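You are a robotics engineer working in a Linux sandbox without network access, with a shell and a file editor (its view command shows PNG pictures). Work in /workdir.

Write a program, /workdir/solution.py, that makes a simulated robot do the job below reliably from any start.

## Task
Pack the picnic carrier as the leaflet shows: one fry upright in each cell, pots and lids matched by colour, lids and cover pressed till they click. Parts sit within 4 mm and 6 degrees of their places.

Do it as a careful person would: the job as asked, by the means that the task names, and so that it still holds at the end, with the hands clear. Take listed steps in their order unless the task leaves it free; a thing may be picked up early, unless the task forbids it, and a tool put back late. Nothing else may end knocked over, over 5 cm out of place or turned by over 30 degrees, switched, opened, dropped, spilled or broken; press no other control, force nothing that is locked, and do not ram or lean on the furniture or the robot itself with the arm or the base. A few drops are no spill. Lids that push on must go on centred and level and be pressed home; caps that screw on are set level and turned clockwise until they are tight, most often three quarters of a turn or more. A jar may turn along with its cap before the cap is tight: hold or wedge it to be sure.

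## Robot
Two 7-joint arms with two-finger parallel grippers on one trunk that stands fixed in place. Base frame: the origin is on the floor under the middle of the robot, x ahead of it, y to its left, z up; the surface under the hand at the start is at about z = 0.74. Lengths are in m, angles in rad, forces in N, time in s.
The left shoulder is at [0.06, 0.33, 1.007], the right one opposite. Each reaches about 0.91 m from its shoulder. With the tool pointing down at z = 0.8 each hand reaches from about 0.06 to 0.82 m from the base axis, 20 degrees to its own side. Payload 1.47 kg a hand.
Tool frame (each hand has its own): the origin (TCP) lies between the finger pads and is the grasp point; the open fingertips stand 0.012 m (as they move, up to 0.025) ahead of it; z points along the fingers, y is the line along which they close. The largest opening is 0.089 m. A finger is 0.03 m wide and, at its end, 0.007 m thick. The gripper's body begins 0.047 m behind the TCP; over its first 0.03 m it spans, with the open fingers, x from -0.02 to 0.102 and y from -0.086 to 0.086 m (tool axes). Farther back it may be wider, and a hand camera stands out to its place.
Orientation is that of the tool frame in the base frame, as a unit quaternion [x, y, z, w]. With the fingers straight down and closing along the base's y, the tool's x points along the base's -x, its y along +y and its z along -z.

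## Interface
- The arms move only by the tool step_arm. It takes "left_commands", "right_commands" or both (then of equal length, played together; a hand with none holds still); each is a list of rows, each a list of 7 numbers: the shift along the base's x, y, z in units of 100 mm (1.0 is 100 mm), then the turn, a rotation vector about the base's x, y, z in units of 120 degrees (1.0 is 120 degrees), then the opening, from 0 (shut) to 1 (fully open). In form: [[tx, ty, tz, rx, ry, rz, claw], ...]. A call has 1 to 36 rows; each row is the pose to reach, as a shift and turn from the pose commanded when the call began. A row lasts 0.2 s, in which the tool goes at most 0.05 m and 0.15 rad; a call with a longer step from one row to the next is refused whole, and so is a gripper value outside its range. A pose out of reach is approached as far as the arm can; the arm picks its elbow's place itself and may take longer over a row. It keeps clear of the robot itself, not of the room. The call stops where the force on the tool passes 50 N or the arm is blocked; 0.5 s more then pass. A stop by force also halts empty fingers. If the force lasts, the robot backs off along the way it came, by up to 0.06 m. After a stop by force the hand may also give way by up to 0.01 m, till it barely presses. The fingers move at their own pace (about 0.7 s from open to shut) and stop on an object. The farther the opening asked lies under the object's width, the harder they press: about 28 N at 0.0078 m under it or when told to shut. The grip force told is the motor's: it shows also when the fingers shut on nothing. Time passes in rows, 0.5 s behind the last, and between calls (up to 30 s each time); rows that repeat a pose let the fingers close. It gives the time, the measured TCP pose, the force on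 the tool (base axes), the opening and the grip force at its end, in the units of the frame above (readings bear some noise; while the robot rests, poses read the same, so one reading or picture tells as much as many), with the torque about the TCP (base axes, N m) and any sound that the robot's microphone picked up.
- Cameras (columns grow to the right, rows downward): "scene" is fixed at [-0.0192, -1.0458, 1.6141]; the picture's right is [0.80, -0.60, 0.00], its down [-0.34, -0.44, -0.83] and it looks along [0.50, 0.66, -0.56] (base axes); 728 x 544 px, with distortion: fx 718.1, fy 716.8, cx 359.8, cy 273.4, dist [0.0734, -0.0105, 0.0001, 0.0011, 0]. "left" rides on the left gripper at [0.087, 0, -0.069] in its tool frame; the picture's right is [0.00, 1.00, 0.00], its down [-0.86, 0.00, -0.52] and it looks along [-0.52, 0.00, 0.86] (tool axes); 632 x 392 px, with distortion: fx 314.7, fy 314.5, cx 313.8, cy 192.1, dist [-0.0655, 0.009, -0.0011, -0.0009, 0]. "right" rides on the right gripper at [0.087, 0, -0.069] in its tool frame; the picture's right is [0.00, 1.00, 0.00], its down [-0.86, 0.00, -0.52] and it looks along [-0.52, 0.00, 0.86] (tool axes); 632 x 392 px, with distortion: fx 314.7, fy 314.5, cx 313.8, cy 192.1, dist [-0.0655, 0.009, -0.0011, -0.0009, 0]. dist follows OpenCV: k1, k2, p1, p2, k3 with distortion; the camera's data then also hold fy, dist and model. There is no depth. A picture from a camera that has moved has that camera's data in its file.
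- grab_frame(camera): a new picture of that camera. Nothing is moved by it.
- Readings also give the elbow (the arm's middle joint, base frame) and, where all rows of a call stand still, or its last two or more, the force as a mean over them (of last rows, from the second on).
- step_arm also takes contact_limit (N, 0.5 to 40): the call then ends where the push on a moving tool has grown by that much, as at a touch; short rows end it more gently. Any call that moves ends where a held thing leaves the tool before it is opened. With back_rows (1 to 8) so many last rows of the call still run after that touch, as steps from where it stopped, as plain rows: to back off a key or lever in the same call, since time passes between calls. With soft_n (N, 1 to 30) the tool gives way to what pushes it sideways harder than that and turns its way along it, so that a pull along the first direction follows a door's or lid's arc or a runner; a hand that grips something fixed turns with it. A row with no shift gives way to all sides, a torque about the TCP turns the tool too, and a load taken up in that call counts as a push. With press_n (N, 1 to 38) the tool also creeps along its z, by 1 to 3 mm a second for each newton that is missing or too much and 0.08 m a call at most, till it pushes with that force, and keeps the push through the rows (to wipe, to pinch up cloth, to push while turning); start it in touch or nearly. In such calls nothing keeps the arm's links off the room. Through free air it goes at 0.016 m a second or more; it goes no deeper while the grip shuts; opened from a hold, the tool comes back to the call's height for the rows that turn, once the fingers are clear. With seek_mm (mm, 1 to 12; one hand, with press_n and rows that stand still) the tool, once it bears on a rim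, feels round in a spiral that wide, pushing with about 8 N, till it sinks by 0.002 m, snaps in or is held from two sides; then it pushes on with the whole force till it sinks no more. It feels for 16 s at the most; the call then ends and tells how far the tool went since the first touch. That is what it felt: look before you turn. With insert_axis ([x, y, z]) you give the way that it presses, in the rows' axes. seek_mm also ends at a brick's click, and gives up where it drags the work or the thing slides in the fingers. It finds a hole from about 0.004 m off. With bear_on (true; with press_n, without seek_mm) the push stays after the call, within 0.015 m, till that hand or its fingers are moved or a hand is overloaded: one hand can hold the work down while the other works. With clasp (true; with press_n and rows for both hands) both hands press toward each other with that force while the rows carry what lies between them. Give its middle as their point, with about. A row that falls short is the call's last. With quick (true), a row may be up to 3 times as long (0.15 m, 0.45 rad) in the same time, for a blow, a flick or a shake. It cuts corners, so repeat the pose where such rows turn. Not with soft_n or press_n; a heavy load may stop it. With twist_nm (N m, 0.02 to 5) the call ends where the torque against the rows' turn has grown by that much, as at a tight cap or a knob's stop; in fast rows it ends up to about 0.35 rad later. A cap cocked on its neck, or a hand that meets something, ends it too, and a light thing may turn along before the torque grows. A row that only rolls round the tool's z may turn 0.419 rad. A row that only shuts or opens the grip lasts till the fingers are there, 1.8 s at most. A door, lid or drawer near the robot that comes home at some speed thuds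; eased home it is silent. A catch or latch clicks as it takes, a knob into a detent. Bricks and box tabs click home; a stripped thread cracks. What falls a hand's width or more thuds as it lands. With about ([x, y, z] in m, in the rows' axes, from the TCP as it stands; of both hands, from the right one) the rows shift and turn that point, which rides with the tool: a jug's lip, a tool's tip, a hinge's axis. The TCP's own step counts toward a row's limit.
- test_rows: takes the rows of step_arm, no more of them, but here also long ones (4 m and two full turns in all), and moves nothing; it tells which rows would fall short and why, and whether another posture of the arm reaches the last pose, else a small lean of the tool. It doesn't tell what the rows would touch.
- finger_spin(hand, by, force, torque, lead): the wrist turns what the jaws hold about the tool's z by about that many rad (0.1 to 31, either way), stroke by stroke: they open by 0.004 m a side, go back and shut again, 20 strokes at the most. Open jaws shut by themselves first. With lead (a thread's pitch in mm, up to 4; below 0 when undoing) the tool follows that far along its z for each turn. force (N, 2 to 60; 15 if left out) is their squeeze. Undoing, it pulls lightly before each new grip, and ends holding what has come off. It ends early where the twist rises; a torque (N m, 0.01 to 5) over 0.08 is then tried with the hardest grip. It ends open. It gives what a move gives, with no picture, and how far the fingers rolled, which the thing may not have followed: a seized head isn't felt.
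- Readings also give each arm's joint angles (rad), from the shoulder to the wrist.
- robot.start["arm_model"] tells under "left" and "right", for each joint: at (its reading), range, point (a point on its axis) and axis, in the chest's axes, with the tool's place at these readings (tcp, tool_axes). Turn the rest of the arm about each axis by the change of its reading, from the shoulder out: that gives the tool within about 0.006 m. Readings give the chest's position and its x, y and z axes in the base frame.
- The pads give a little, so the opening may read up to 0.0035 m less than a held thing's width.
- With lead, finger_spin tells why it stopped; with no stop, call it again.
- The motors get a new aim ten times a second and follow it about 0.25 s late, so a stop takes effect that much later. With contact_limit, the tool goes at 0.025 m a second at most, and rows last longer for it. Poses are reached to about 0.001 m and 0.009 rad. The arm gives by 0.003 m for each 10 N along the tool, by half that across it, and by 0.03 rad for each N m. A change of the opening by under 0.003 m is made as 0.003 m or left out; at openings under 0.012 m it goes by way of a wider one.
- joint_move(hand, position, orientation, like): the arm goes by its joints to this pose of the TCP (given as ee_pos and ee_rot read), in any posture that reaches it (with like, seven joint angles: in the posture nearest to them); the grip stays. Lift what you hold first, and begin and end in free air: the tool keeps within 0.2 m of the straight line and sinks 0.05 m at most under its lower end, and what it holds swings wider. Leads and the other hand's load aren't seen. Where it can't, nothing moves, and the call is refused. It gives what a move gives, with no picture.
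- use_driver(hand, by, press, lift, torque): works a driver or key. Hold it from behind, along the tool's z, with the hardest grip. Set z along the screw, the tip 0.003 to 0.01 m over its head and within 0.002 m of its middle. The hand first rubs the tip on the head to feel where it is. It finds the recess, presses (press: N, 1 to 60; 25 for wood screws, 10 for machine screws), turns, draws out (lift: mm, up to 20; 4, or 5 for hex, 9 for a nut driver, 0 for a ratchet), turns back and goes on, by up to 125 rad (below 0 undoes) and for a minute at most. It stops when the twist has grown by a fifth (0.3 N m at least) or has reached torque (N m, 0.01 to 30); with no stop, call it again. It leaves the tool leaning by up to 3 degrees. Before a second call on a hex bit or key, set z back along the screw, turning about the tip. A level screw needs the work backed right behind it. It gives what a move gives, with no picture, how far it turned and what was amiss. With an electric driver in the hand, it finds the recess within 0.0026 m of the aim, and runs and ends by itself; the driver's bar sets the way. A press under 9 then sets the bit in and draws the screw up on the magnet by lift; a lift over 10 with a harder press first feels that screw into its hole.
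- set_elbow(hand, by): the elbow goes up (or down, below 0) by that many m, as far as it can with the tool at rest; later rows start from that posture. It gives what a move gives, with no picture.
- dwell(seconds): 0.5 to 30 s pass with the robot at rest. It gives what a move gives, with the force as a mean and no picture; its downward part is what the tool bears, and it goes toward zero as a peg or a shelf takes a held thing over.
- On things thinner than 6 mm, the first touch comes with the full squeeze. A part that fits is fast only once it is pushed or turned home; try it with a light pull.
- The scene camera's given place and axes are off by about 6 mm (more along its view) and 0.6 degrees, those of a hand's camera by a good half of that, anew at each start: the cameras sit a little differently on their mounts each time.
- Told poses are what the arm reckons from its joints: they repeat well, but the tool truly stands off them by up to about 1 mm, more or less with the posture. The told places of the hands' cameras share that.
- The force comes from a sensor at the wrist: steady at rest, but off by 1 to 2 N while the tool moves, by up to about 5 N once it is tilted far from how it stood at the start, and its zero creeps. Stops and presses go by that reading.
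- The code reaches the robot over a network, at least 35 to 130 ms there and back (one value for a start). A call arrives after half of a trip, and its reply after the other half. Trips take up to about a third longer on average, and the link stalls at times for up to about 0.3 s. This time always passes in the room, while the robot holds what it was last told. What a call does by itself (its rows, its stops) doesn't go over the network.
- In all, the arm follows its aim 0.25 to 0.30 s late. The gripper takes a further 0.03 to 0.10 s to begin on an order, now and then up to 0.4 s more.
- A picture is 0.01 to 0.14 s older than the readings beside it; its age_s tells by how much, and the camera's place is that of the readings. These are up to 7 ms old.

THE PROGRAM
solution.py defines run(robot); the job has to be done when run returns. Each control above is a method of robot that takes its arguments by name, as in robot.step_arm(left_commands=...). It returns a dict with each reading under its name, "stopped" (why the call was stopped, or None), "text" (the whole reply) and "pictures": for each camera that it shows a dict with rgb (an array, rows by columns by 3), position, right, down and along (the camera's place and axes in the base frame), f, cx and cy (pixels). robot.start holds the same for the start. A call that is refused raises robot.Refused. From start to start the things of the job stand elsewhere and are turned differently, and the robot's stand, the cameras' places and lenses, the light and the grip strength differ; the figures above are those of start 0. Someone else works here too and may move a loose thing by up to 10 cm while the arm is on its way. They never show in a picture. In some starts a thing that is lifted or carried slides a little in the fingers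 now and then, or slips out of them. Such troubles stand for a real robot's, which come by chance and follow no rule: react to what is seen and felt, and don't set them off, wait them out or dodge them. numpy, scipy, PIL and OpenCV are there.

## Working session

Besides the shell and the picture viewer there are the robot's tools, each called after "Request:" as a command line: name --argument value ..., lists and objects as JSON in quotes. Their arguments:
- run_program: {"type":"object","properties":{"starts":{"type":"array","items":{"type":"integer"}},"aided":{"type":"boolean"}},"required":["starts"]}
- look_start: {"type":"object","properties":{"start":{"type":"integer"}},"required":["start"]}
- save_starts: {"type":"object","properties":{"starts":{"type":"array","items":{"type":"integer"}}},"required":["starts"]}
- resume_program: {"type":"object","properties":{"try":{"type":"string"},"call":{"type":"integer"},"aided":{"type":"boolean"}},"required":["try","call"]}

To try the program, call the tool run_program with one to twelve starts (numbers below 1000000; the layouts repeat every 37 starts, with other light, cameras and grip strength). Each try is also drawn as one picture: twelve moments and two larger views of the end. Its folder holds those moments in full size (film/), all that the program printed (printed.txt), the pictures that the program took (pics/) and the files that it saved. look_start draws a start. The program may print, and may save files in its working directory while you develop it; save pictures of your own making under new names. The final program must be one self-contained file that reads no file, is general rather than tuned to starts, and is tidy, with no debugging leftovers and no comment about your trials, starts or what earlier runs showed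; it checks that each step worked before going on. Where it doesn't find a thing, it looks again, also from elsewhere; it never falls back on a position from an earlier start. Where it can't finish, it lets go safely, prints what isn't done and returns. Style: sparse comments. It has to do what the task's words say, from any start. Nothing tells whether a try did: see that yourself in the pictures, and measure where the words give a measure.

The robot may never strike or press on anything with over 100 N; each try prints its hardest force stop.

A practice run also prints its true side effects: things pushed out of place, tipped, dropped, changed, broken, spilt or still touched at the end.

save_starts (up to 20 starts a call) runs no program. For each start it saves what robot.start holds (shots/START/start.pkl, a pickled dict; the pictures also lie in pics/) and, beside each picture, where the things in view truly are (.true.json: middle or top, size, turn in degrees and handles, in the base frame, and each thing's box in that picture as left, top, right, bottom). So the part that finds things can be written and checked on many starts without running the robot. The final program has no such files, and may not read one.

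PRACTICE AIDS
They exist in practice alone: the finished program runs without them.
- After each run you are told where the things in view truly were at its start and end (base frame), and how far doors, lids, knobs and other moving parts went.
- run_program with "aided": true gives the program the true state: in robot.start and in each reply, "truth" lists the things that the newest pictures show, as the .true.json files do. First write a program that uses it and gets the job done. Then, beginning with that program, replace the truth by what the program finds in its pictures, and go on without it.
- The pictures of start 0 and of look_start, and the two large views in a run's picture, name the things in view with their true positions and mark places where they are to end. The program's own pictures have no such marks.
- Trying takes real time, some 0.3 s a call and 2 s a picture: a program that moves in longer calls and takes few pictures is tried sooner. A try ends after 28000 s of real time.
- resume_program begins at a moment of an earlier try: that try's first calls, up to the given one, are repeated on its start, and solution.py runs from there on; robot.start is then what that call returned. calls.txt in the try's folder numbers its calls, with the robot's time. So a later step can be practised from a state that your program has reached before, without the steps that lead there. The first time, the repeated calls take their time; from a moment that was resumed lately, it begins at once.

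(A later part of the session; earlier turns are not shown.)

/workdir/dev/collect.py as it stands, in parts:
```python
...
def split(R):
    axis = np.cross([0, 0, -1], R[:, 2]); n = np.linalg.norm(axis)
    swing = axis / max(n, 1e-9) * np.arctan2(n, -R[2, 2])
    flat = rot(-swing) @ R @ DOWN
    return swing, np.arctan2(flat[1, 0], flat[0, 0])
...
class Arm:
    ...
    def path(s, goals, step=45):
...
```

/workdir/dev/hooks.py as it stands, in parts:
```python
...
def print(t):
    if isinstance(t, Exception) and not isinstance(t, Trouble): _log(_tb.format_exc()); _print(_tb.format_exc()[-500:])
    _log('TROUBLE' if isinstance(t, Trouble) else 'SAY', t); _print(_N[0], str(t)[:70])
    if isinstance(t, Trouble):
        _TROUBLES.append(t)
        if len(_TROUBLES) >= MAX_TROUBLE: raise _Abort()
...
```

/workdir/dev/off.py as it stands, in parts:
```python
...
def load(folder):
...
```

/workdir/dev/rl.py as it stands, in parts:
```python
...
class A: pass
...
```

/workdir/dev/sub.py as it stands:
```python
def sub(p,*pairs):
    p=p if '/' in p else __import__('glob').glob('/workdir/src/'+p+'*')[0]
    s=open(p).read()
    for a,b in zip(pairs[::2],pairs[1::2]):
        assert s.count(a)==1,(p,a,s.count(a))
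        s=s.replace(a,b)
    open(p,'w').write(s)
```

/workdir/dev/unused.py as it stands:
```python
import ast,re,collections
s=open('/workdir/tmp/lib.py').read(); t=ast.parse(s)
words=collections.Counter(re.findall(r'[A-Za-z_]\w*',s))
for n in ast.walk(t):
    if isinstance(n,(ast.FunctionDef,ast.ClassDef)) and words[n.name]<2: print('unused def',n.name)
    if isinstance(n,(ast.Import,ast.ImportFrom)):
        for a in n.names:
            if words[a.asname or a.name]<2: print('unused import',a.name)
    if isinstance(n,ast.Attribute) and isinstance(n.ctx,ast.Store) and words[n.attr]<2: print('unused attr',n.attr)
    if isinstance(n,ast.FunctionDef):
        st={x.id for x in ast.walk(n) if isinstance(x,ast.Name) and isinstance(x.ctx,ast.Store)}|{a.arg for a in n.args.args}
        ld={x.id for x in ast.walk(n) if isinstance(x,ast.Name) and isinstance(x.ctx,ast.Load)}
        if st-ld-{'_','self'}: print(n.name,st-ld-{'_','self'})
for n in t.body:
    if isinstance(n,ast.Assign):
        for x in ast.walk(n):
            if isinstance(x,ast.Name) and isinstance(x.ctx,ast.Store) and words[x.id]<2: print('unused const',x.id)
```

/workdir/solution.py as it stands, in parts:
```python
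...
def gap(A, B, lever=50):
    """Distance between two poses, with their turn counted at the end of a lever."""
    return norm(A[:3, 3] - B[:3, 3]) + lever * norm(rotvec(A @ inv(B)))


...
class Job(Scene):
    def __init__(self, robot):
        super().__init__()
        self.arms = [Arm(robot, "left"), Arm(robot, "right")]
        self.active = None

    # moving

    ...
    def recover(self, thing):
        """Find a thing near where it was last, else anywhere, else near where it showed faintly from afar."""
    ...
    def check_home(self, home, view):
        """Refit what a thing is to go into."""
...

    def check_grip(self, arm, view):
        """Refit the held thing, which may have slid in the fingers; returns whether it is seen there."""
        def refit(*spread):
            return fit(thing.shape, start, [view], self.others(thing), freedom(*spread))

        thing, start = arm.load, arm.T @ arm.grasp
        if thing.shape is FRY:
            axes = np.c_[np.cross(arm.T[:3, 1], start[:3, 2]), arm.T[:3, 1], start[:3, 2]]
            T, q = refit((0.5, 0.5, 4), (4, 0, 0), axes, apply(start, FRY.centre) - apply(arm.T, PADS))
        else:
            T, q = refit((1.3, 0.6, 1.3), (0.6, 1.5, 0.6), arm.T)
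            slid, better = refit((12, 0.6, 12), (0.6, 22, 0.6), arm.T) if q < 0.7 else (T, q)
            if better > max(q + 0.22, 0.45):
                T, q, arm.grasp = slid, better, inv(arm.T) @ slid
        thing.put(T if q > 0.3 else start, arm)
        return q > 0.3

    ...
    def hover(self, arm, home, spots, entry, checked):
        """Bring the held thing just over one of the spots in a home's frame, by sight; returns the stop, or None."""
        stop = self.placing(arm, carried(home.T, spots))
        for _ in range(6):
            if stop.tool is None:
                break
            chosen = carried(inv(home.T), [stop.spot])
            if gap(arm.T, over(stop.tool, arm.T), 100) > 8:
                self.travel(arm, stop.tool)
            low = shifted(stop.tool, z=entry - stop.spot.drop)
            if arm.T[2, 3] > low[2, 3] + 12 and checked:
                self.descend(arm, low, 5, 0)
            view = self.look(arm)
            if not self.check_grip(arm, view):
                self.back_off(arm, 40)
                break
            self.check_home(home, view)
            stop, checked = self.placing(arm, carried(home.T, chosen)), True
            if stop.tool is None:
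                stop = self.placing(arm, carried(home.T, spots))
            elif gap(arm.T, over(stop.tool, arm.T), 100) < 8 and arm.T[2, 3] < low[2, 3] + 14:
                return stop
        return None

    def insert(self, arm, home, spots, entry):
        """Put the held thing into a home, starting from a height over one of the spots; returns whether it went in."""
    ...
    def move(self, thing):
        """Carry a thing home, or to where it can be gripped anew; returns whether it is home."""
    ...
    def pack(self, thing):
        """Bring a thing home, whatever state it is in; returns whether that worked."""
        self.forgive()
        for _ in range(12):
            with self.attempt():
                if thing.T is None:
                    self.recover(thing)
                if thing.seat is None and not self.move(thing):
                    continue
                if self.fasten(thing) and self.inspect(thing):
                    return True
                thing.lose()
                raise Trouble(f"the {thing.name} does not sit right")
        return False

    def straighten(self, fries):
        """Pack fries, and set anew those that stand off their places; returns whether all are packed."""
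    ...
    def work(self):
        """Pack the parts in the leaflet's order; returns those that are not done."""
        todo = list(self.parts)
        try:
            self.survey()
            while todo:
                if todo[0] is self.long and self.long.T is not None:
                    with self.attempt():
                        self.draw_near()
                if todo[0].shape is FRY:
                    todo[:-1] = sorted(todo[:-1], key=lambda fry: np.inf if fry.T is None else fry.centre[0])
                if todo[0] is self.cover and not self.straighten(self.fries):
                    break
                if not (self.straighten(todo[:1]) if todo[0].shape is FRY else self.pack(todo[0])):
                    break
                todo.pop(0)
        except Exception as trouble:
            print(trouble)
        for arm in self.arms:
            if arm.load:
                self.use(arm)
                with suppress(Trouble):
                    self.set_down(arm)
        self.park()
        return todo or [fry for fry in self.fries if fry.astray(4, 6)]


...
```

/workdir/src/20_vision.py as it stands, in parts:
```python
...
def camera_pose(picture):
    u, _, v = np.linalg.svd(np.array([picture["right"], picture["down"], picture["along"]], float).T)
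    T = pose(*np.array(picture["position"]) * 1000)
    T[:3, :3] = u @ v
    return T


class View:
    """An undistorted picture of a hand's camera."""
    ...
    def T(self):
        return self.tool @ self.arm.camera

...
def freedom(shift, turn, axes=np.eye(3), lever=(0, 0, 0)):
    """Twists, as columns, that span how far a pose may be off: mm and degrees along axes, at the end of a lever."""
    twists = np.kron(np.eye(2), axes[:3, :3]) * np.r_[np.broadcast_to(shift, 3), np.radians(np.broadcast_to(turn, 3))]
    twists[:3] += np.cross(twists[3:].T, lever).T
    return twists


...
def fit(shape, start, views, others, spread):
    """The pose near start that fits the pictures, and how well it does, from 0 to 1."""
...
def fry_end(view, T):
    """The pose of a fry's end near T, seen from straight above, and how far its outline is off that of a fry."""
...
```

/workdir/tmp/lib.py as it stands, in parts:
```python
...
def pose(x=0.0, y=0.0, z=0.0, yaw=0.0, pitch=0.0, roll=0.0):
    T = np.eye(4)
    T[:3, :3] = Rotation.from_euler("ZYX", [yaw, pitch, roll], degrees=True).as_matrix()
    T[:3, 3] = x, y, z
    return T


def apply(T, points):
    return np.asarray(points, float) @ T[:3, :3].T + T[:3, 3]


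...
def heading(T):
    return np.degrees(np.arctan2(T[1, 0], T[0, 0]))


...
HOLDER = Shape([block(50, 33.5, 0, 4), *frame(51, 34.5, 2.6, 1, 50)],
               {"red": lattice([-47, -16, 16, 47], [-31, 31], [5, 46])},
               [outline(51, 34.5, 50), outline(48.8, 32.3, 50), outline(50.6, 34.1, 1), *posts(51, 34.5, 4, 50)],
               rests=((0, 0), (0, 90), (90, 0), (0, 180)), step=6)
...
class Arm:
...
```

View /workdir/runs/050_start323/film.png

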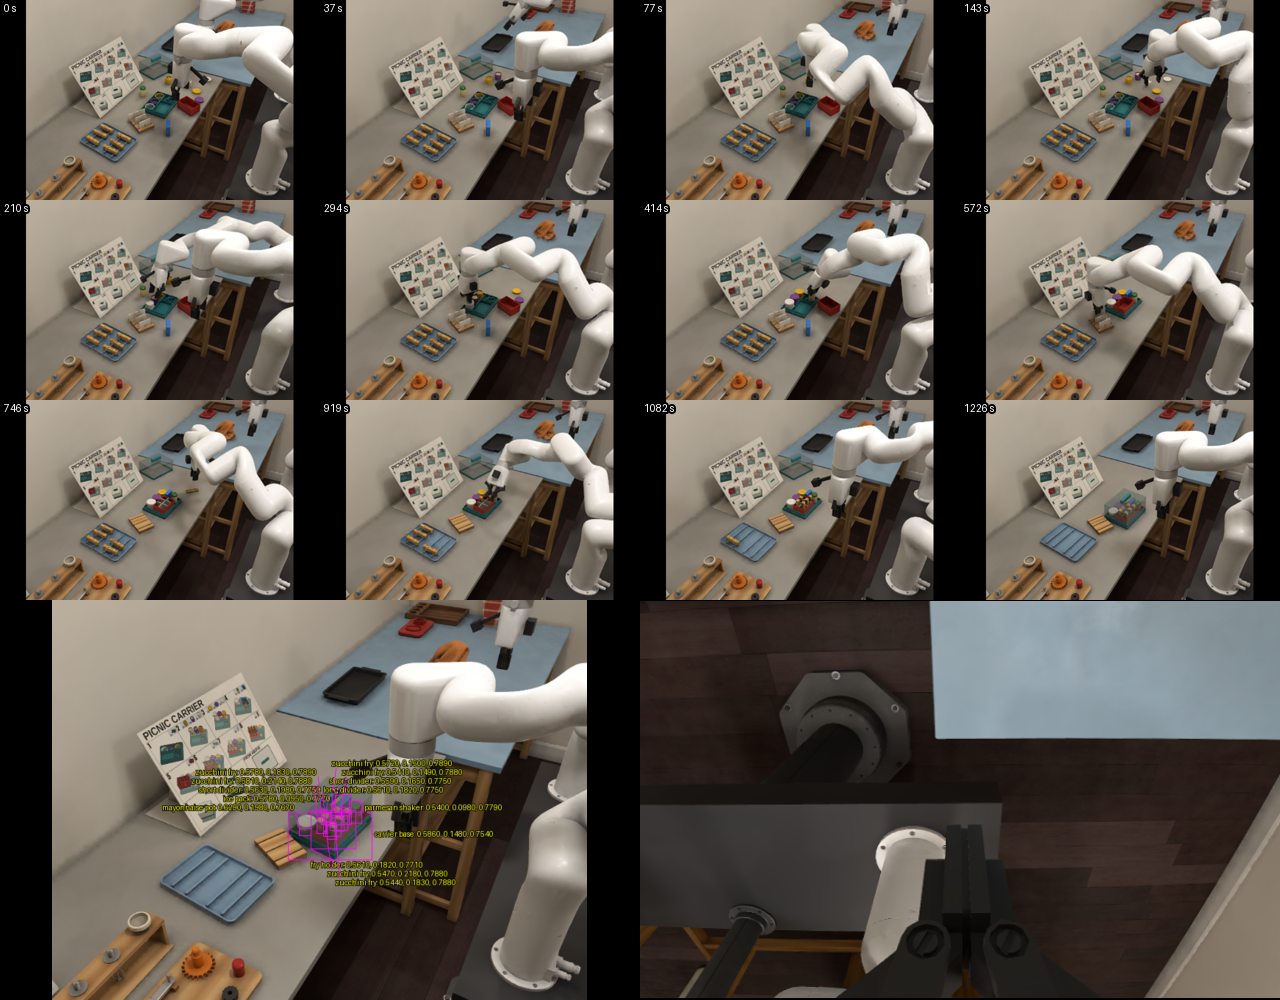

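```bash
cd /workdir && python - <<'E'
import cv2,numpy as np,json
ims=[]
for n in '681_left 684_left 688_left 691_left 694_left 697_left 712_right 717_right 728_right'.split():
    im=cv2.imread(f'runs/050_start323/pics/{n}.png'); j=json.load(open(f'runs/050_start323/pics/{n}.json'))
    print(n,np.round(j['position'],3),np.round(j['along'],2))
    im=np.clip(im[20:360,90:540]*1.25,0,255).astype(np.uint8); cv2.putText(im,n,(4,16),0,.55,(0,0,255),1); ims.append(im)
cv2.imwrite('tmp/o.png',np.vstack([np.hstack(ims[i:i+3]) for i in (0,3,6)]))
E
tail -50 runs/050_start323/calls.txt | awk '{printf "%s:%s:%s ", $1,$2,$4}'
```

```text
681_left [0.592 0.121 0.97 ] [-0.18  0.07 -0.98]
684_left [0.62  0.088 0.971] [-0.18  0.08 -0.98]
688_left [0.625 0.117 0.971] [-0.18  0.07 -0.98]
691_left [0.627 0.153 0.972] [-0.18  0.06 -0.98]
694_left [0.588 0.087 0.971] [-0.18  0.08 -0.98]
697_left [0.592 0.155 0.971] [-0.18  0.06 -0.98]
712_right [0.668 0.086 1.05 ] [-0.02 -0.   -1.  ]
717_right [0.633 0.144 0.995] [-0.1   0.01 -0.99]
728_right [0.644 0.158 1.089] [-0.33 -0.05 -0.94]
623:1133.5:step_arm 624:1134.6:dwell 625:1134.7:grab_frame 626:1137.3:step_arm 627:1138.4:dwell 628:1138.4:grab_frame 629:1140.7:step_arm 630:1141.8:dwell 631:1141.9:grab_frame 632:1144.2:step_arm 633:1145.2:dwell 634:1145.3:grab_frame 635:1148.1:step_arm 636:1149.2:dwell 637:1149.2:grab_frame 638:1152.0:step_arm 639:1153.1:dwell 640:1153.2:grab_frame 641:1159.3:step_arm 642:1163.5:joint_move 643:1163.6:test_rows 644:1168.7:step_arm 645:1170.8:step_arm 646:1171.8:dwell 647:1171.9:grab_frame 648:1172.2:test_rows 649:1174.5:step_arm 650:1177.4:step_arm 651:1179.1:step_arm 652:1180.7:step_arm 653:1186.1:step_arm 654:1187.2:dwell 655:1187.3:grab_frame 656:1191.0:step_arm 657:1193.3:step_arm 658:1197.5:step_arm 659:1198.6:dwell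 660:1198.7:grab_frame 661:1201.2:step_arm 662:1202.4:step_arm 663:1204.0:step_arm 664:1206.6:step_arm 665:1208.2:step_arm 666:1212.5:step_arm 667:1213.9:step_arm 668:1216.2:step_arm 669:1217.3:dwell 670:1217.3:grab_frame 671:1222.8:step_arm 672:1225.8:step_arm 
```

View /workdir/tmp/o.png

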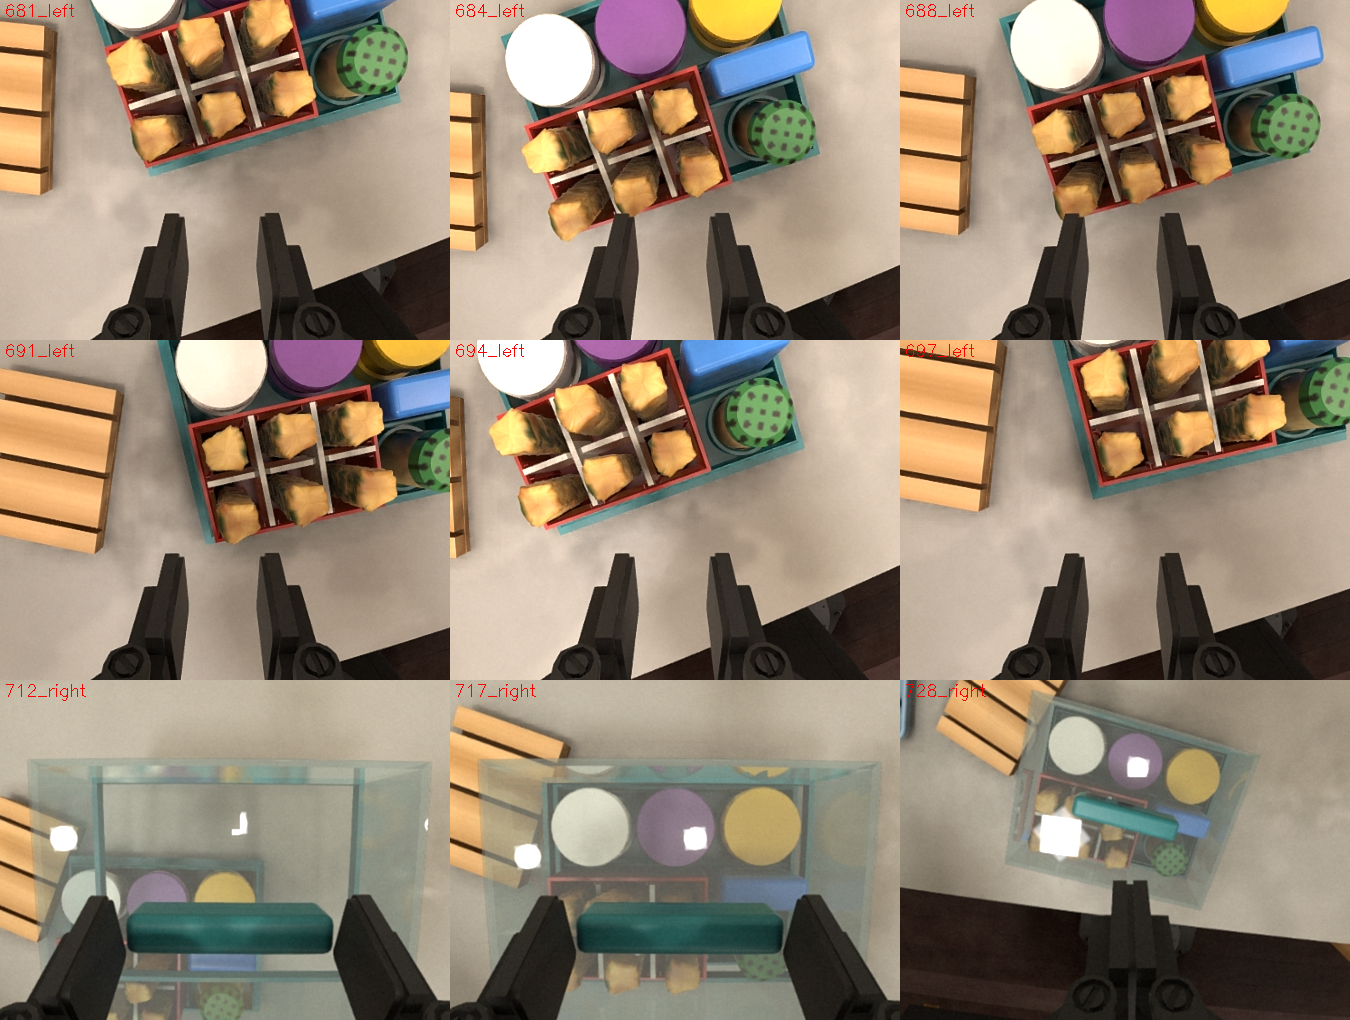

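```bash
cd /workdir && sed -n '/^class View/,/def project/p' src/20_vision.py; cat > tmp/t1.py <<'E'
import sys; sys.path[:0]=['dev','tmp']
from rl import *
st=pickle.load(open('shots/0/start.pkl','rb')); r=A(); r.start=st; arm0=Arm(r,'left')
for n in 681,684,688,691,694,697:
    f=f'runs/050_start323/pics/{n}_left'; p=json.load(open(f+'.json')); p['rgb']=cv2.imread(f+'.png')[...,::-1].copy()
    a=A(); a.camera=arm0.camera; a.T=camera_pose(p)@inv(a.camera); a.width=30; a.side='left'; a.load=None
    a.grey=np.median(p['rgb'][230:300,380:480].reshape(-1,3),0).astype(np.float32)
    v=View(p,a,0.0); c=v.T[:3,3]
    U,m=fry_end(v,pose(c[0],c[1],825))
    H,q=max((fit(HOLDER,pose(609+dx,121+dy,746,-90),[v],[],freedom((5,5,1),(0,0,3))) for dx in (-5,0,5,10,15) for dy in (-4,0,4)),key=lambda f:f[1])
    print(n,U[:2,3].round(),'yaw %.1f misfit %.2f'%((heading(U)+45)%90-45,m),'holder %.1f q %.2f'%(heading(H),q),apply(inv(H),U[:3,3])[:2].round(1))
E
python tmp/t1.py
```

```text
class View:
    """An undistorted picture of a hand's camera."""

    def __init__(self, picture, arm, haze=0.0):
        self.arm, self.opening, self.shade = arm, arm.width, 0.6 if arm.load else 0.0
        self.K = np.array([[picture["f"], 0, picture["cx"]], [0, picture["fy"], picture["cy"]], [0, 0, 1]])
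        self.size = picture["rgb"].shape[1::-1]
        lens = np.array(picture["dist"], float)
        maps = cv2.initUndistortRectifyMap(self.K, lens, None, self.K, self.size, cv2.CV_32F)
        self.rgb = cv2.remap(picture["rgb"], *maps, cv2.INTER_CUBIC, borderMode=cv2.BORDER_REPLICATE)
        if haze:
            self.rgb = np.clip((self.rgb - haze * arm.grey) / (1 - haze), 0, 255).astype(np.uint8)
        self.tool, self.cache = arm.T, {}

    @property
    def T(self):
        return self.tool @ self.arm.camera

    def project(self, points):
681 [591. 122.] yaw -1.0 misfit 0.38 holder -94.2 q 0.35 [  0.4 -16.7]
684 [620.  88.] yaw -6.0 misfit 0.27 holder -94.2 q 0.38 [32.1 15.5]
688 [624. 119.] yaw -4.5 misfit 0.21 holder -94.1 q 0.41 [ 0.2 17.1]
691 [627. 153.] yaw -5.0 misfit 0.29 holder -94.2 q 0.38 [-33.8  16.7]
694 [587.  88.] yaw -5.0 misfit 0.32 holder -94.4 q 0.46 [ 34.3 -17.4]
697 [592. 156.] yaw -3.0 misfit 0.29 holder -94.3 q 0.51 [-34.7 -18.1]
```

```bash
cd /workdir
python - <<'E'
import sys; sys.path.insert(0,'dev')
from sub import sub
sub('60','''        self.active = None

    # moving''','''        self.active = self.checked_at = None

    # moving''',
'''    def check_grip(self, arm, view):
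''','''    def shaken(self):
        """Whether the carrier has moved since the fries in it were last checked."""
        return self.checked_at is None or gap(self.base.T, self.checked_at) > 15

    def check_grip(self, arm, view):
''',
'''            self.check_home(home, view)
            stop, checked = self.placing''','''            self.check_home(home, view)
            if arm.load is self.cover and self.shaken():
                print("the carrier has moved")
                break
            stop, checked = self.placing''',
'''                    self.recover(thing)
                if thing.seat is None and not self.move(thing):
''','''                    self.recover(thing)
                if thing is self.cover and thing.carrier is None and not thing.askew and self.shaken():
                    self.checked_at = self.base.T
                    if not self.straighten(self.fries):
                        return False
                    continue
                if thing.seat is None and not self.move(thing):
''',
'''                if todo[0] is self.cover and not self.straighten(self.fries):
                    break
''','')
E
cat > tmp/force.py <<'E'
_hover = Job.hover
def hover(s, arm, *a):
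    if arm.load is s.cover and not getattr(s, '_forced', 0): s._forced = 1; s.checked_at = None
    return _hover(s, arm, *a)
Job.hover = hover
E
cat dev/build.py; python dev/build.py dev 'MAX_TROUBLE=14' "$(cat tmp/force.py)"; tail -8 solution.py; awk 'length>120' src/*.py
```

```text
import glob,sys
src=''.join(open(f).read() for f in sorted(glob.glob('/workdir/src/*.py'))).rstrip()+'\n'
open('/workdir/tmp/lib.py','w').write(src)
if __name__=='__main__':
    open('/workdir/solution.py','w').write(src+(open('/workdir/dev/hooks.py').read()+''.join('\n'+a.replace('\\n','\n') for a in sys.argv[2:])+'\n' if sys.argv[1:2]==['dev'] else ''))
    Job.pack = p

MAX_TROUBLE=14
_hover = Job.hover
def hover(s, arm, *a):
    if arm.load is s.cover and not getattr(s, '_forced', 0): s._forced = 1; s.checked_at = None
    return _hover(s, arm, *a)
Job.hover = hover
```

Request:
run_program --starts '[323,352,355,356,358,361,365,373]'

```text
start 323: the program ran to its end; ended at 1098 s after 601 calls; force stops 0; side effects: none; picture: runs/051_start323/film.png
truly, at the start (base frame, m): carrier base middle [0.645, 0.09, 0.754], turned -90.0 degrees; mayonnaise pot middle [0.59, -0.16, 0.761], turned -90.0 degrees; horseradish pot middle [0.678, -0.207, 0.761], turned -178.0 degrees; mustard pot middle [0.71, -0.135, 0.761], turned -24.0 degrees; ice pack middle [0.513, 0.261, 0.771], turned -63.0 degrees; parmesan shaker middle [0.778, 0.056, 0.773], turned -30.0 degrees; fry holder middle [0.497, 0.047, 0.765], turned -21.0 degrees; long divider middle [0.695, 0.252, 0.771], turned -119.0 degrees; short divider middle [0.66, 0.272, 0.771], turned -119.0 degrees; short divider middle [0.626, 0.291, 0.771], turned -119.0 degrees; zucchini fry middle [0.679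, 0.497, 0.762], turned -93.0 degrees; zucchini fry middle [0.675, 0.456, 0.762], turned -100.0 degrees; zucchini fry middle [0.67, 0.406, 0.762], turned -94.0 degrees; zucchini fry middle [0.787, 0.49, 0.762], turned -98.0 degrees; zucchini fry middle [0.782, 0.44, 0.762], turned -92.0 degrees; zucchini fry middle [0.777, 0.397, 0.762], turned -96.0 degrees
truly, at the end (base frame, m): carrier base middle [0.651, 0.085, 0.754], turned -91.0 degrees; mayonnaise pot middle [0.689, 0.14, 0.767], turned 0.0 degrees; horseradish pot middle [0.689, 0.084, 0.767], turned -134.0 degrees; mustard pot middle [0.687, 0.029, 0.767], turned 54.0 degrees; ice pack middle [0.647, 0.032, 0.777], turned -92.0 degrees; parmesan shaker middle [0.611, 0.033, 0.779], turned -27.0 degrees; fry holder middle [0.625, 0.116, 0.771], turned -91.0 degrees; long divider middle [0.626, 0.115, 0.775], turned -91.0 degrees; short divider middle [0.626, 0.132, 0.775], turned -2.0 degrees; short divider middle [0.626, 0.099, 0.775], turned 179.0 degrees; zucchini fry middle [0.607, 0.082, 0.788], turned 179.0 degrees; zucchini fry middle [0.642, 0.15, 0.788], turned -1.0 degrees; zucchini fry middle [0.608, 0.116, 0.788], turned 179.0 degrees; zucchini fry middle [0.64, 0.084, 0.788], turned 179.0 degrees; zucchini fry middle [0.609, 0.151, 0.788], turned 180.0 degrees; zucchini fry middle [0.642, 0.115, 0.788], turned -2.0 degrees
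119 the grip on the yellow pot missed
549 the carrier has moved
601 the carrier is packed

start 352: the program ran to its end; ended at 1044 s after 593 calls; force stops 0; side effects: none; picture: runs/051_start352/film.png
truly, at the start (base frame, m): carrier base middle [0.595, -0.06, 0.754], turned -90.0 degrees; mayonnaise pot middle [0.665, -0.235, 0.761], turned -115.0 degrees; horseradish pot middle [0.525, -0.403, 0.761], turned -115.0 degrees; mustard pot middle [0.571, -0.241, 0.761], turned -25.0 degrees; ice pack middle [0.536, 0.227, 0.771], turned -43.0 degrees; parmesan shaker middle [0.734, -0.039, 0.773], turned 125.0 degrees; fry holder middle [0.448, 0.052, 0.765], turned 76.0 degrees; long divider middle [0.661, 0.098, 0.771], turned -88.0 degrees; short divider middle [0.621, 0.097, 0.771], turned -88.0 degrees; short divider middle [0.581, 0.095, 0.771], turned -88.0 degrees; zucchini fry middle [0.677, 0.331, 0.762], turned -92.0 degrees; zucchini fry middle [0.674, 0.289, 0.762], turned -99.0 degrees; zucchini fry middle [0.669, 0.24, 0.762], turned -93.0 degrees; zucchini fry middle [0.785, 0.325, 0.762], turned -97.0 degrees; zucchini fry middle [0.781, 0.275, 0.762], turned -91.0 degrees; zucchini fry middle [0.777, 0.232, 0.762], turned -95.0 degrees
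truly, at the end (base frame, m): carrier base middle [0.604, -0.055, 0.754], turned -90.0 degrees; mayonnaise pot middle [0.642, 0.001, 0.767], turned -100.0 degrees; horseradish pot middle [0.642, -0.055, 0.767], turned -83.0 degrees; mustard pot middle [0.642, -0.11, 0.767], turned -11.0 degrees; ice pack middle [0.601, -0.109, 0.777], turned -90.0 degrees; parmesan shaker middle [0.563, -0.108, 0.779], turned 125.0 degrees; fry holder middle [0.578, -0.025, 0.771], turned -90.0 degrees; long divider middle [0.578, -0.026, 0.775], turned -90.0 degrees; short divider middle [0.578, -0.009, 0.775], turned 0.0 degrees; short divider middle [0.578, -0.042, 0.775], turned 0.0 degrees; zucchini fry middle [0.56, -0.025, 0.788], turned 0.0 degrees; zucchini fry middle [0.594, 0.008, 0.788], turned 0.0 degrees; zucchini fry middle [0.594, -0.025, 0.788], turned 0.0 degrees; zucchini fry middle [0.561, -0.058, 0.788], turned 90.0 degrees; zucchini fry middle [0.56, 0.009, 0.788], turned 0.0 degrees; zucchini fry middle [0.594, -0.059, 0.788], turned 0.0 degrees
544 the carrier has moved
593 the carrier is packed

start 355: the program ran to its end; ended at 1148 s after 662 calls; force stops 0; side effects: none; picture: runs/051_start355/film.png
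truly, at the start (base frame, m): carrier base middle [0.57, 0.005, 0.754], turned 2.0 degrees; mayonnaise pot middle [0.626, -0.243, 0.761], turned 55.0 degrees; horseradish pot middle [0.594, -0.396, 0.761], turned 106.0 degrees; mustard pot middle [0.656, -0.124, 0.761], turned -79.0 degrees; ice pack middle [0.466, 0.373, 0.771], turned 118.0 degrees; parmesan shaker middle [0.789, -0.086, 0.773], turned 172.0 degrees; fry holder middle [0.551, 0.224, 0.765], turned -98.0 degrees; long divider middle [0.711, 0.217, 0.771], turned -85.0 degrees; short divider middle [0.671, 0.214, 0.771], turned -85.0 degrees; short divider middle [0.631, 0.21, 0.771], turned -85.0 degrees; zucchini fry middle [0.611, 0.479, 0.762], turned -109.0 degrees; zucchini fry middle [0.596, 0.44, 0.762], turned -116.0 degrees; zucchini fry middle [0.577, 0.394, 0.762], turned -110.0 degrees; zucchini fry middle [0.713, 0.442, 0.762], turned -114.0 degrees; zucchini fry middle [0.694, 0.395, 0.762], turned -108.0 degrees; zucchini fry middle [0.678, 0.355, 0.762], turned -112.0 degrees
truly, at the end (base frame, m): carrier base middle [0.577, 0.01, 0.754], turned 2.0 degrees; mayonnaise pot middle [0.521, 0.046, 0.767], turned 87.0 degrees; horseradish pot middle [0.576, 0.048, 0.767], turned 168.0 degrees; mustard pot middle [0.631, 0.049, 0.767], turned -167.0 degrees; ice pack middle [0.631, 0.008, 0.777], turned 2.0 degrees; parmesan shaker middle [0.632, -0.029, 0.779], turned 174.0 degrees; fry holder middle [0.549, -0.019, 0.771], turned 2.0 degrees; long divider middle [0.549, -0.02, 0.775], turned -178.0 degrees; short divider middle [0.565, -0.019, 0.775], turned -88.0 degrees; short divider middle [0.532, -0.02, 0.775], turned -88.0 degrees; zucchini fry middle [0.514, -0.003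, 0.788], turned -88.0 degrees; zucchini fry middle [0.549, -0.003, 0.788], turned -175.0 degrees; zucchini fry middle [0.549, -0.035, 0.788], turned -178.0 degrees; zucchini fry middle [0.581, 0.0, 0.788], turned 1.0 degrees; zucchini fry middle [0.518, -0.035, 0.788], turned 92.0 degrees; zucchini fry middle [0.582, -0.033, 0.788], turned 2.0 degrees
577 the carrier has moved
662 the carrier is packed

start 356: the program ran to its end; ended at 1164 s after 647 calls; force stops 0; side effects: none; picture: runs/051_start356/film.png
truly, at the start (base frame, m): carrier base middle [0.709, -0.048, 0.754], turned -90.0 degrees; mayonnaise pot middle [0.786, -0.191, 0.761], turned -88.0 degrees; horseradish pot middle [0.739, -0.362, 0.761], turned -166.0 degrees; mustard pot middle [0.611, -0.23, 0.761], turned 2.0 degrees; ice pack middle [0.571, 0.257, 0.771], turned 66.0 degrees; parmesan shaker middle [0.535, -0.051, 0.773], turned 10.0 degrees; fry holder middle [0.554, 0.094, 0.765], turned -65.0 degrees; long divider middle [0.747, 0.134, 0.771], turned -97.0 degrees; short divider middle [0.707, 0.139, 0.771], turned -97.0 degrees; short divider middle [0.667, 0.144, 0.771], turned -97.0 degrees; zucchini fry middle [0.675, 0.334, 0.762], turned -81.0 degrees; zucchini fry middle [0.679, 0.293, 0.762], turned -88.0 degrees; zucchini fry middle [0.684, 0.243, 0.762], turned -82.0 degrees; zucchini fry middle [0.782, 0.348, 0.762], turned -86.0 degrees; zucchini fry middle [0.787, 0.298, 0.762], turned -80.0 degrees; zucchini fry middle [0.791, 0.255, 0.762], turned -84.0 degrees
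truly, at the end (base frame, m): carrier base middle [0.669, -0.028, 0.754], turned -91.0 degrees; horseradish pot middle [0.706, -0.029, 0.767], turned -106.0 degrees; mustard pot middle [0.706, -0.084, 0.767], turned 16.0 degrees; ice pack middle [0.664, -0.082, 0.777], turned 89.0 degrees; parmesan shaker middle [0.628, -0.081, 0.779], turned -6.0 degrees; fry holder middle [0.643, 0.003, 0.771], turned 89.0 degrees; long divider middle [0.643, 0.002, 0.775], turned -91.0 degrees; short divider middle [0.644, 0.019, 0.775], turned -1.0 degrees; short divider middle [0.643, -0.014, 0.775], turned 179.0 degrees; zucchini fry middle [0.659, 0.003, 0.788], turned -1.0 degrees; zucchini fry middle [0.661, 0.036, 0.788], turned -1.0 degrees; zucchini fry middle [0.658, -0.032, 0.788], turned 179.0 degrees; zucchini fry middle [0.627, 0.036, 0.788], turned -2.0 degrees; zucchini fry middle [0.627, 0.002, 0.788], turned 0.0 degrees; zucchini fry middle [0.625, -0.031, 0.788], turned -1.0 degrees; white pot lid middle [0.707, 0.026, 0.786], turned 118.0 degrees
184 the grip on the yellow lid missed
598 the carrier has moved
647 the carrier is packed

start 358: the program ran to its end; ended at 1145 s after 633 calls; force stops 0; side effects: none; picture: runs/051_start358/film.png
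truly, at the start (base frame, m): carrier base middle [0.517, -0.104, 0.754], turned -33.0 degrees; mayonnaise pot middle [0.641, -0.304, 0.761], turned -67.0 degrees; horseradish pot middle [0.604, -0.452, 0.761], turned 109.0 degrees; mustard pot middle [0.552, -0.293, 0.761], turned 114.0 degrees; ice pack middle [0.467, 0.192, 0.771], turned -169.0 degrees; parmesan shaker middle [0.675, -0.115, 0.773], turned -154.0 degrees; fry holder middle [0.492, 0.08, 0.765], turned -90.0 degrees; long divider middle [0.648, 0.082, 0.771], turned -92.0 degrees; short divider middle [0.608, 0.083, 0.771], turned -92.0 degrees; short divider middle [0.568, 0.084, 0.771], turned -92.0 degrees; zucchini fry middle [0.631, 0.326, 0.762], turned -104.0 degrees; zucchini fry middle [0.619, 0.287, 0.762], turned -111.0 degrees; zucchini fry middle [0.604, 0.239, 0.762], turned -105.0 degrees; zucchini fry middle [0.735, 0.298, 0.762], turned -109.0 degrees; zucchini fry middle [0.72, 0.25, 0.762], turned -103.0 degrees; zucchini fry middle [0.707, 0.208, 0.762], turned -107.0 degrees
truly, at the end (base frame, m): carrier base middle [0.523, -0.1, 0.754], turned -34.0 degrees; mayonnaise pot middle [0.497, -0.039, 0.767], turned -41.0 degrees; mustard pot middle [0.589, -0.1, 0.767], turned 141.0 degrees; ice pack middle [0.565, -0.133, 0.777], turned 147.0 degrees; parmesan shaker middle [0.545, -0.165, 0.779], turned -159.0 degrees; fry holder middle [0.483, -0.107, 0.771], turned 146.0 degrees; long divider middle [0.484, -0.107, 0.775], turned 146.0 degrees; short divider middle [0.497, -0.116, 0.775], turned -124.0 degrees; short divider middle [0.47, -0.098, 0.775], turned -124.0 degrees; zucchini fry middle [0.446, -0.102, 0.788], turned 147.0 degrees; zucchini fry middle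 [0.493, -0.093, 0.788], turned -34.0 degrees; zucchini fry middle [0.475, -0.121, 0.788], turned 146.0 degrees; zucchini fry middle [0.519, -0.111, 0.788], turned -34.0 degrees; zucchini fry middle [0.5, -0.138, 0.788], turned 146.0 degrees; zucchini fry middle [0.466, -0.073, 0.788], turned -33.0 degrees; white pot lid middle [0.497, -0.039, 0.787], turned -116.0 degrees
585 the carrier has moved
633 the carrier is packed

start 361: the program ran to its end; ended at 1350 s after 726 calls; force stops 0; side effects: none; picture: runs/051_start361/film.png
truly, at the start (base frame, m): carrier base middle [0.669, -0.141, 0.754], turned 4.0 degrees; mayonnaise pot middle [0.608, -0.327, 0.761], turned -84.0 degrees; horseradish pot middle [0.646, -0.494, 0.761], turned -161.0 degrees; mustard pot middle [0.686, -0.302, 0.761], turned -148.0 degrees; ice pack middle [0.525, 0.242, 0.771], turned -99.0 degrees; parmesan shaker middle [0.619, -0.393, 0.773], turned 17.0 degrees; fry holder middle [0.567, 0.074, 0.765], turned -105.0 degrees; long divider middle [0.753, 0.038, 0.771], turned -82.0 degrees; short divider middle [0.714, 0.032, 0.771], turned -82.0 degrees; short divider middle [0.674, 0.026, 0.771], turned -82.0 degrees; zucchini fry middle [0.644, 0.29, 0.762], turned -68.0 degrees; zucchini fry middle [0.657, 0.251, 0.762], turned -75.0 degrees; zucchini fry middle [0.673, 0.204, 0.762], turned -69.0 degrees; zucchini fry middle [0.745, 0.328, 0.762], turned -73.0 degrees; zucchini fry middle [0.761, 0.281, 0.762], turned -67.0 degrees; zucchini fry middle [0.775, 0.24, 0.762], turned -71.0 degrees
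truly, at the end (base frame, m): carrier base middle [0.538, -0.139, 0.754], turned 3.0 degrees; mustard pot middle [0.591, -0.099, 0.767], turned 9.0 degrees; ice pack middle [0.592, -0.139, 0.777], turned 3.0 degrees; parmesan shaker middle [0.595, -0.176, 0.779], turned 35.0 degrees; fry holder middle [0.509, -0.168, 0.771], turned -176.0 degrees; long divider middle [0.509, -0.168, 0.775], turned 4.0 degrees; short divider middle [0.526, -0.167, 0.775], turned -86.0 degrees; short divider middle [0.493, -0.169, 0.775], turned -86.0 degrees; zucchini fry middle [0.511, -0.184, 0.788], turned 3.0 degrees; zucchini fry middle [0.509, -0.151, 0.788], turned 4.0 degrees; zucchini fry middle [0.545, -0.184, 0.788], turned -86.0 degrees; zucchini fry middle [0.476, -0.154, 0.788], turned 3.0 degrees; zucchini fry middle [0.478, -0.186, 0.788], turned 4.0 degrees; zucchini fry middle [0.541, -0.149, 0.788], turned 4.0 degrees; white pot lid middle [0.481, -0.105, 0.786], turned 127.0 degrees; purple pot lid middle [0.536, -0.102, 0.786], turned -81.0 degrees
371 the fry left the fingers
488 the grip on the fry missed
676 the carrier has moved
726 the carrier is packed

start 365: the program ran to its end; ended at 1116 s after 613 calls; force stops 0; side effects: none; picture: runs/051_start365/film.png
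truly, at the start (base frame, m): carrier base middle [0.651, -0.026, 0.754], turned 3.0 degrees; mayonnaise pot middle [0.643, -0.25, 0.761], turned 4.0 degrees; horseradish pot middle [0.656, -0.326, 0.761], turned -79.0 degrees; mustard pot middle [0.706, -0.158, 0.761], turned 2.0 degrees; ice pack middle [0.559, 0.263, 0.771], turned -112.0 degrees; parmesan shaker middle [0.591, -0.414, 0.773], turned 171.0 degrees; fry holder middle [0.546, 0.125, 0.765], turned 107.0 degrees; long divider middle [0.75, 0.115, 0.771], turned -86.0 degrees; short divider middle [0.71, 0.112, 0.771], turned -86.0 degrees; short divider middle [0.671, 0.109, 0.771], turned -86.0 degrees; zucchini fry middle [0.724, 0.371, 0.762], turned -111.0 degrees; zucchini fry middle [0.707, 0.333, 0.762], turned -118.0 degrees; zucchini fry middle [0.686, 0.287, 0.762], turned -112.0 degrees; zucchini fry middle [0.824, 0.329, 0.762], turned -116.0 degrees; zucchini fry middle [0.803, 0.283, 0.762], turned -110.0 degrees; zucchini fry middle [0.785, 0.244, 0.762], turned -114.0 degrees
truly, at the end (base frame, m): carrier base middle [0.658, -0.022, 0.754], turned 3.0 degrees; mayonnaise pot middle [0.601, 0.013, 0.767], turned 21.0 degrees; mustard pot middle [0.712, 0.018, 0.767], turned 20.0 degrees; ice pack middle [0.711, -0.022, 0.777], turned -177.0 degrees; parmesan shaker middle [0.715, -0.06, 0.779], turned -157.0 degrees; fry holder middle [0.629, -0.052, 0.771], turned 3.0 degrees; long divider middle [0.629, -0.052, 0.775], turned 3.0 degrees; short divider middle [0.612, -0.053, 0.775], turned -87.0 degrees; short divider middle [0.646, -0.051, 0.775], turned -87.0 degrees; zucchini fry middle [0.596, -0.036, 0.788], turned 3.0 degrees; zucchini fry middle [0.629, -0.068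, 0.788], turned 4.0 degrees; zucchini fry middle [0.628, -0.035, 0.788], turned 3.0 degrees; zucchini fry middle [0.596, -0.067, 0.788], turned 2.0 degrees; zucchini fry middle [0.663, -0.068, 0.788], turned 2.0 degrees; zucchini fry middle [0.661, -0.035, 0.788], turned 3.0 degrees; white pot lid middle [0.601, 0.013, 0.786], turned 133.0 degrees
563 the carrier has moved
613 the carrier is packed

start 373: the program ran to its end; ended at 1146 s after 630 calls; force stops 0; side effects: none; picture: runs/051_start373/film.png
truly, at the start (base frame, m): carrier base middle [0.616, -0.156, 0.754], turned 92.0 degrees; mayonnaise pot middle [0.654, -0.322, 0.761], turned -116.0 degrees; horseradish pot middle [0.567, -0.413, 0.761], turned -156.0 degrees; mustard pot middle [0.537, -0.33, 0.761], turned 54.0 degrees; ice pack middle [0.435, 0.256, 0.771], turned -94.0 degrees; parmesan shaker middle [0.567, -0.512, 0.773], turned 30.0 degrees; fry holder middle [0.463, 0.064, 0.765], turned -135.0 degrees; long divider middle [0.642, 0.079, 0.771], turned -87.0 degrees; short divider middle [0.602, 0.077, 0.771], turned -87.0 degrees; short divider middle [0.562, 0.075, 0.771], turned -87.0 degrees; zucchini fry middle [0.596, 0.281, 0.762], turned -68.0 degrees; zucchini fry middle [0.609, 0.242, 0.762], turned -75.0 degrees; zucchini fry middle [0.626, 0.194, 0.762], turned -69.0 degrees; zucchini fry middle [0.697, 0.319, 0.762], turned -73.0 degrees; zucchini fry middle [0.713, 0.272, 0.762], turned -67.0 degrees; zucchini fry middle [0.727, 0.231, 0.762], turned -71.0 degrees
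truly, at the end (base frame, m): carrier base middle [0.505, -0.105, 0.754], turned 92.0 degrees; mayonnaise pot middle [0.471, -0.162, 0.767], turned -115.0 degrees; horseradish pot middle [0.469, -0.107, 0.767], turned -124.0 degrees; ice pack middle [0.508, -0.052, 0.777], turned 92.0 degrees; parmesan shaker middle [0.545, -0.05, 0.779], turned 74.0 degrees; fry holder middle [0.534, -0.134, 0.771], turned -88.0 degrees; long divider middle [0.534, -0.133, 0.775], turned -88.0 degrees; short divider middle [0.535, -0.15, 0.775], turned -178.0 degrees; short divider middle [0.534, -0.117, 0.775], turned -178.0 degrees; zucchini fry middle [0.55, -0.134, 0.788], turned -88.0 degrees; zucchini fry middle [0.552, -0.167, 0.788], turned -179.0 degrees; zucchini fry middle [0.517, -0.102, 0.788], turned 2.0 degrees; zucchini fry middle [0.549, -0.103, 0.788], turned 1.0 degrees; zucchini fry middle [0.518, -0.167, 0.788], turned -89.0 degrees; zucchini fry middle [0.517, -0.134, 0.788], turned -178.0 degrees; white pot lid middle [0.471, -0.162, 0.786], turned -37.0 degrees
578 the carrier has moved
630 the carrier is packed
```

```bash
cd /workdir && python dev/build.py && wc -l solution.py && awk 'length>120' solution.py | head && python dev/unused.py; grep -n -i -E "hook|debug|truth|open\(|pickle|imwrite|start [0-9]" solution.py | head -20; diff <(cat tmp/final_049.py) solution.py
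```

```text
2026 solution.py
unused def run
1473c1473
<         self.active = None
---
>         self.active = self.checked_at = None
1640a1641,1644
>     def shaken(self):
>         """Whether the carrier has moved since the fries in it were last checked."""
>         return self.checked_at is None or gap(self.base.T, self.checked_at) > 15
> 
1821a1826,1828
>             if arm.load is self.cover and self.shaken():
>                 print("the carrier has moved")
>                 break
1935a1943,1947
>                 if thing is self.cover and thing.carrier is None and not thing.askew and self.shaken():
>                     self.checked_at = self.base.T
>                     if not self.straighten(self.fries):
>                         return False
>                     continue
1998,1999d2009
<                 if todo[0] is self.cover and not self.straighten(self.fries):
<                     break
```

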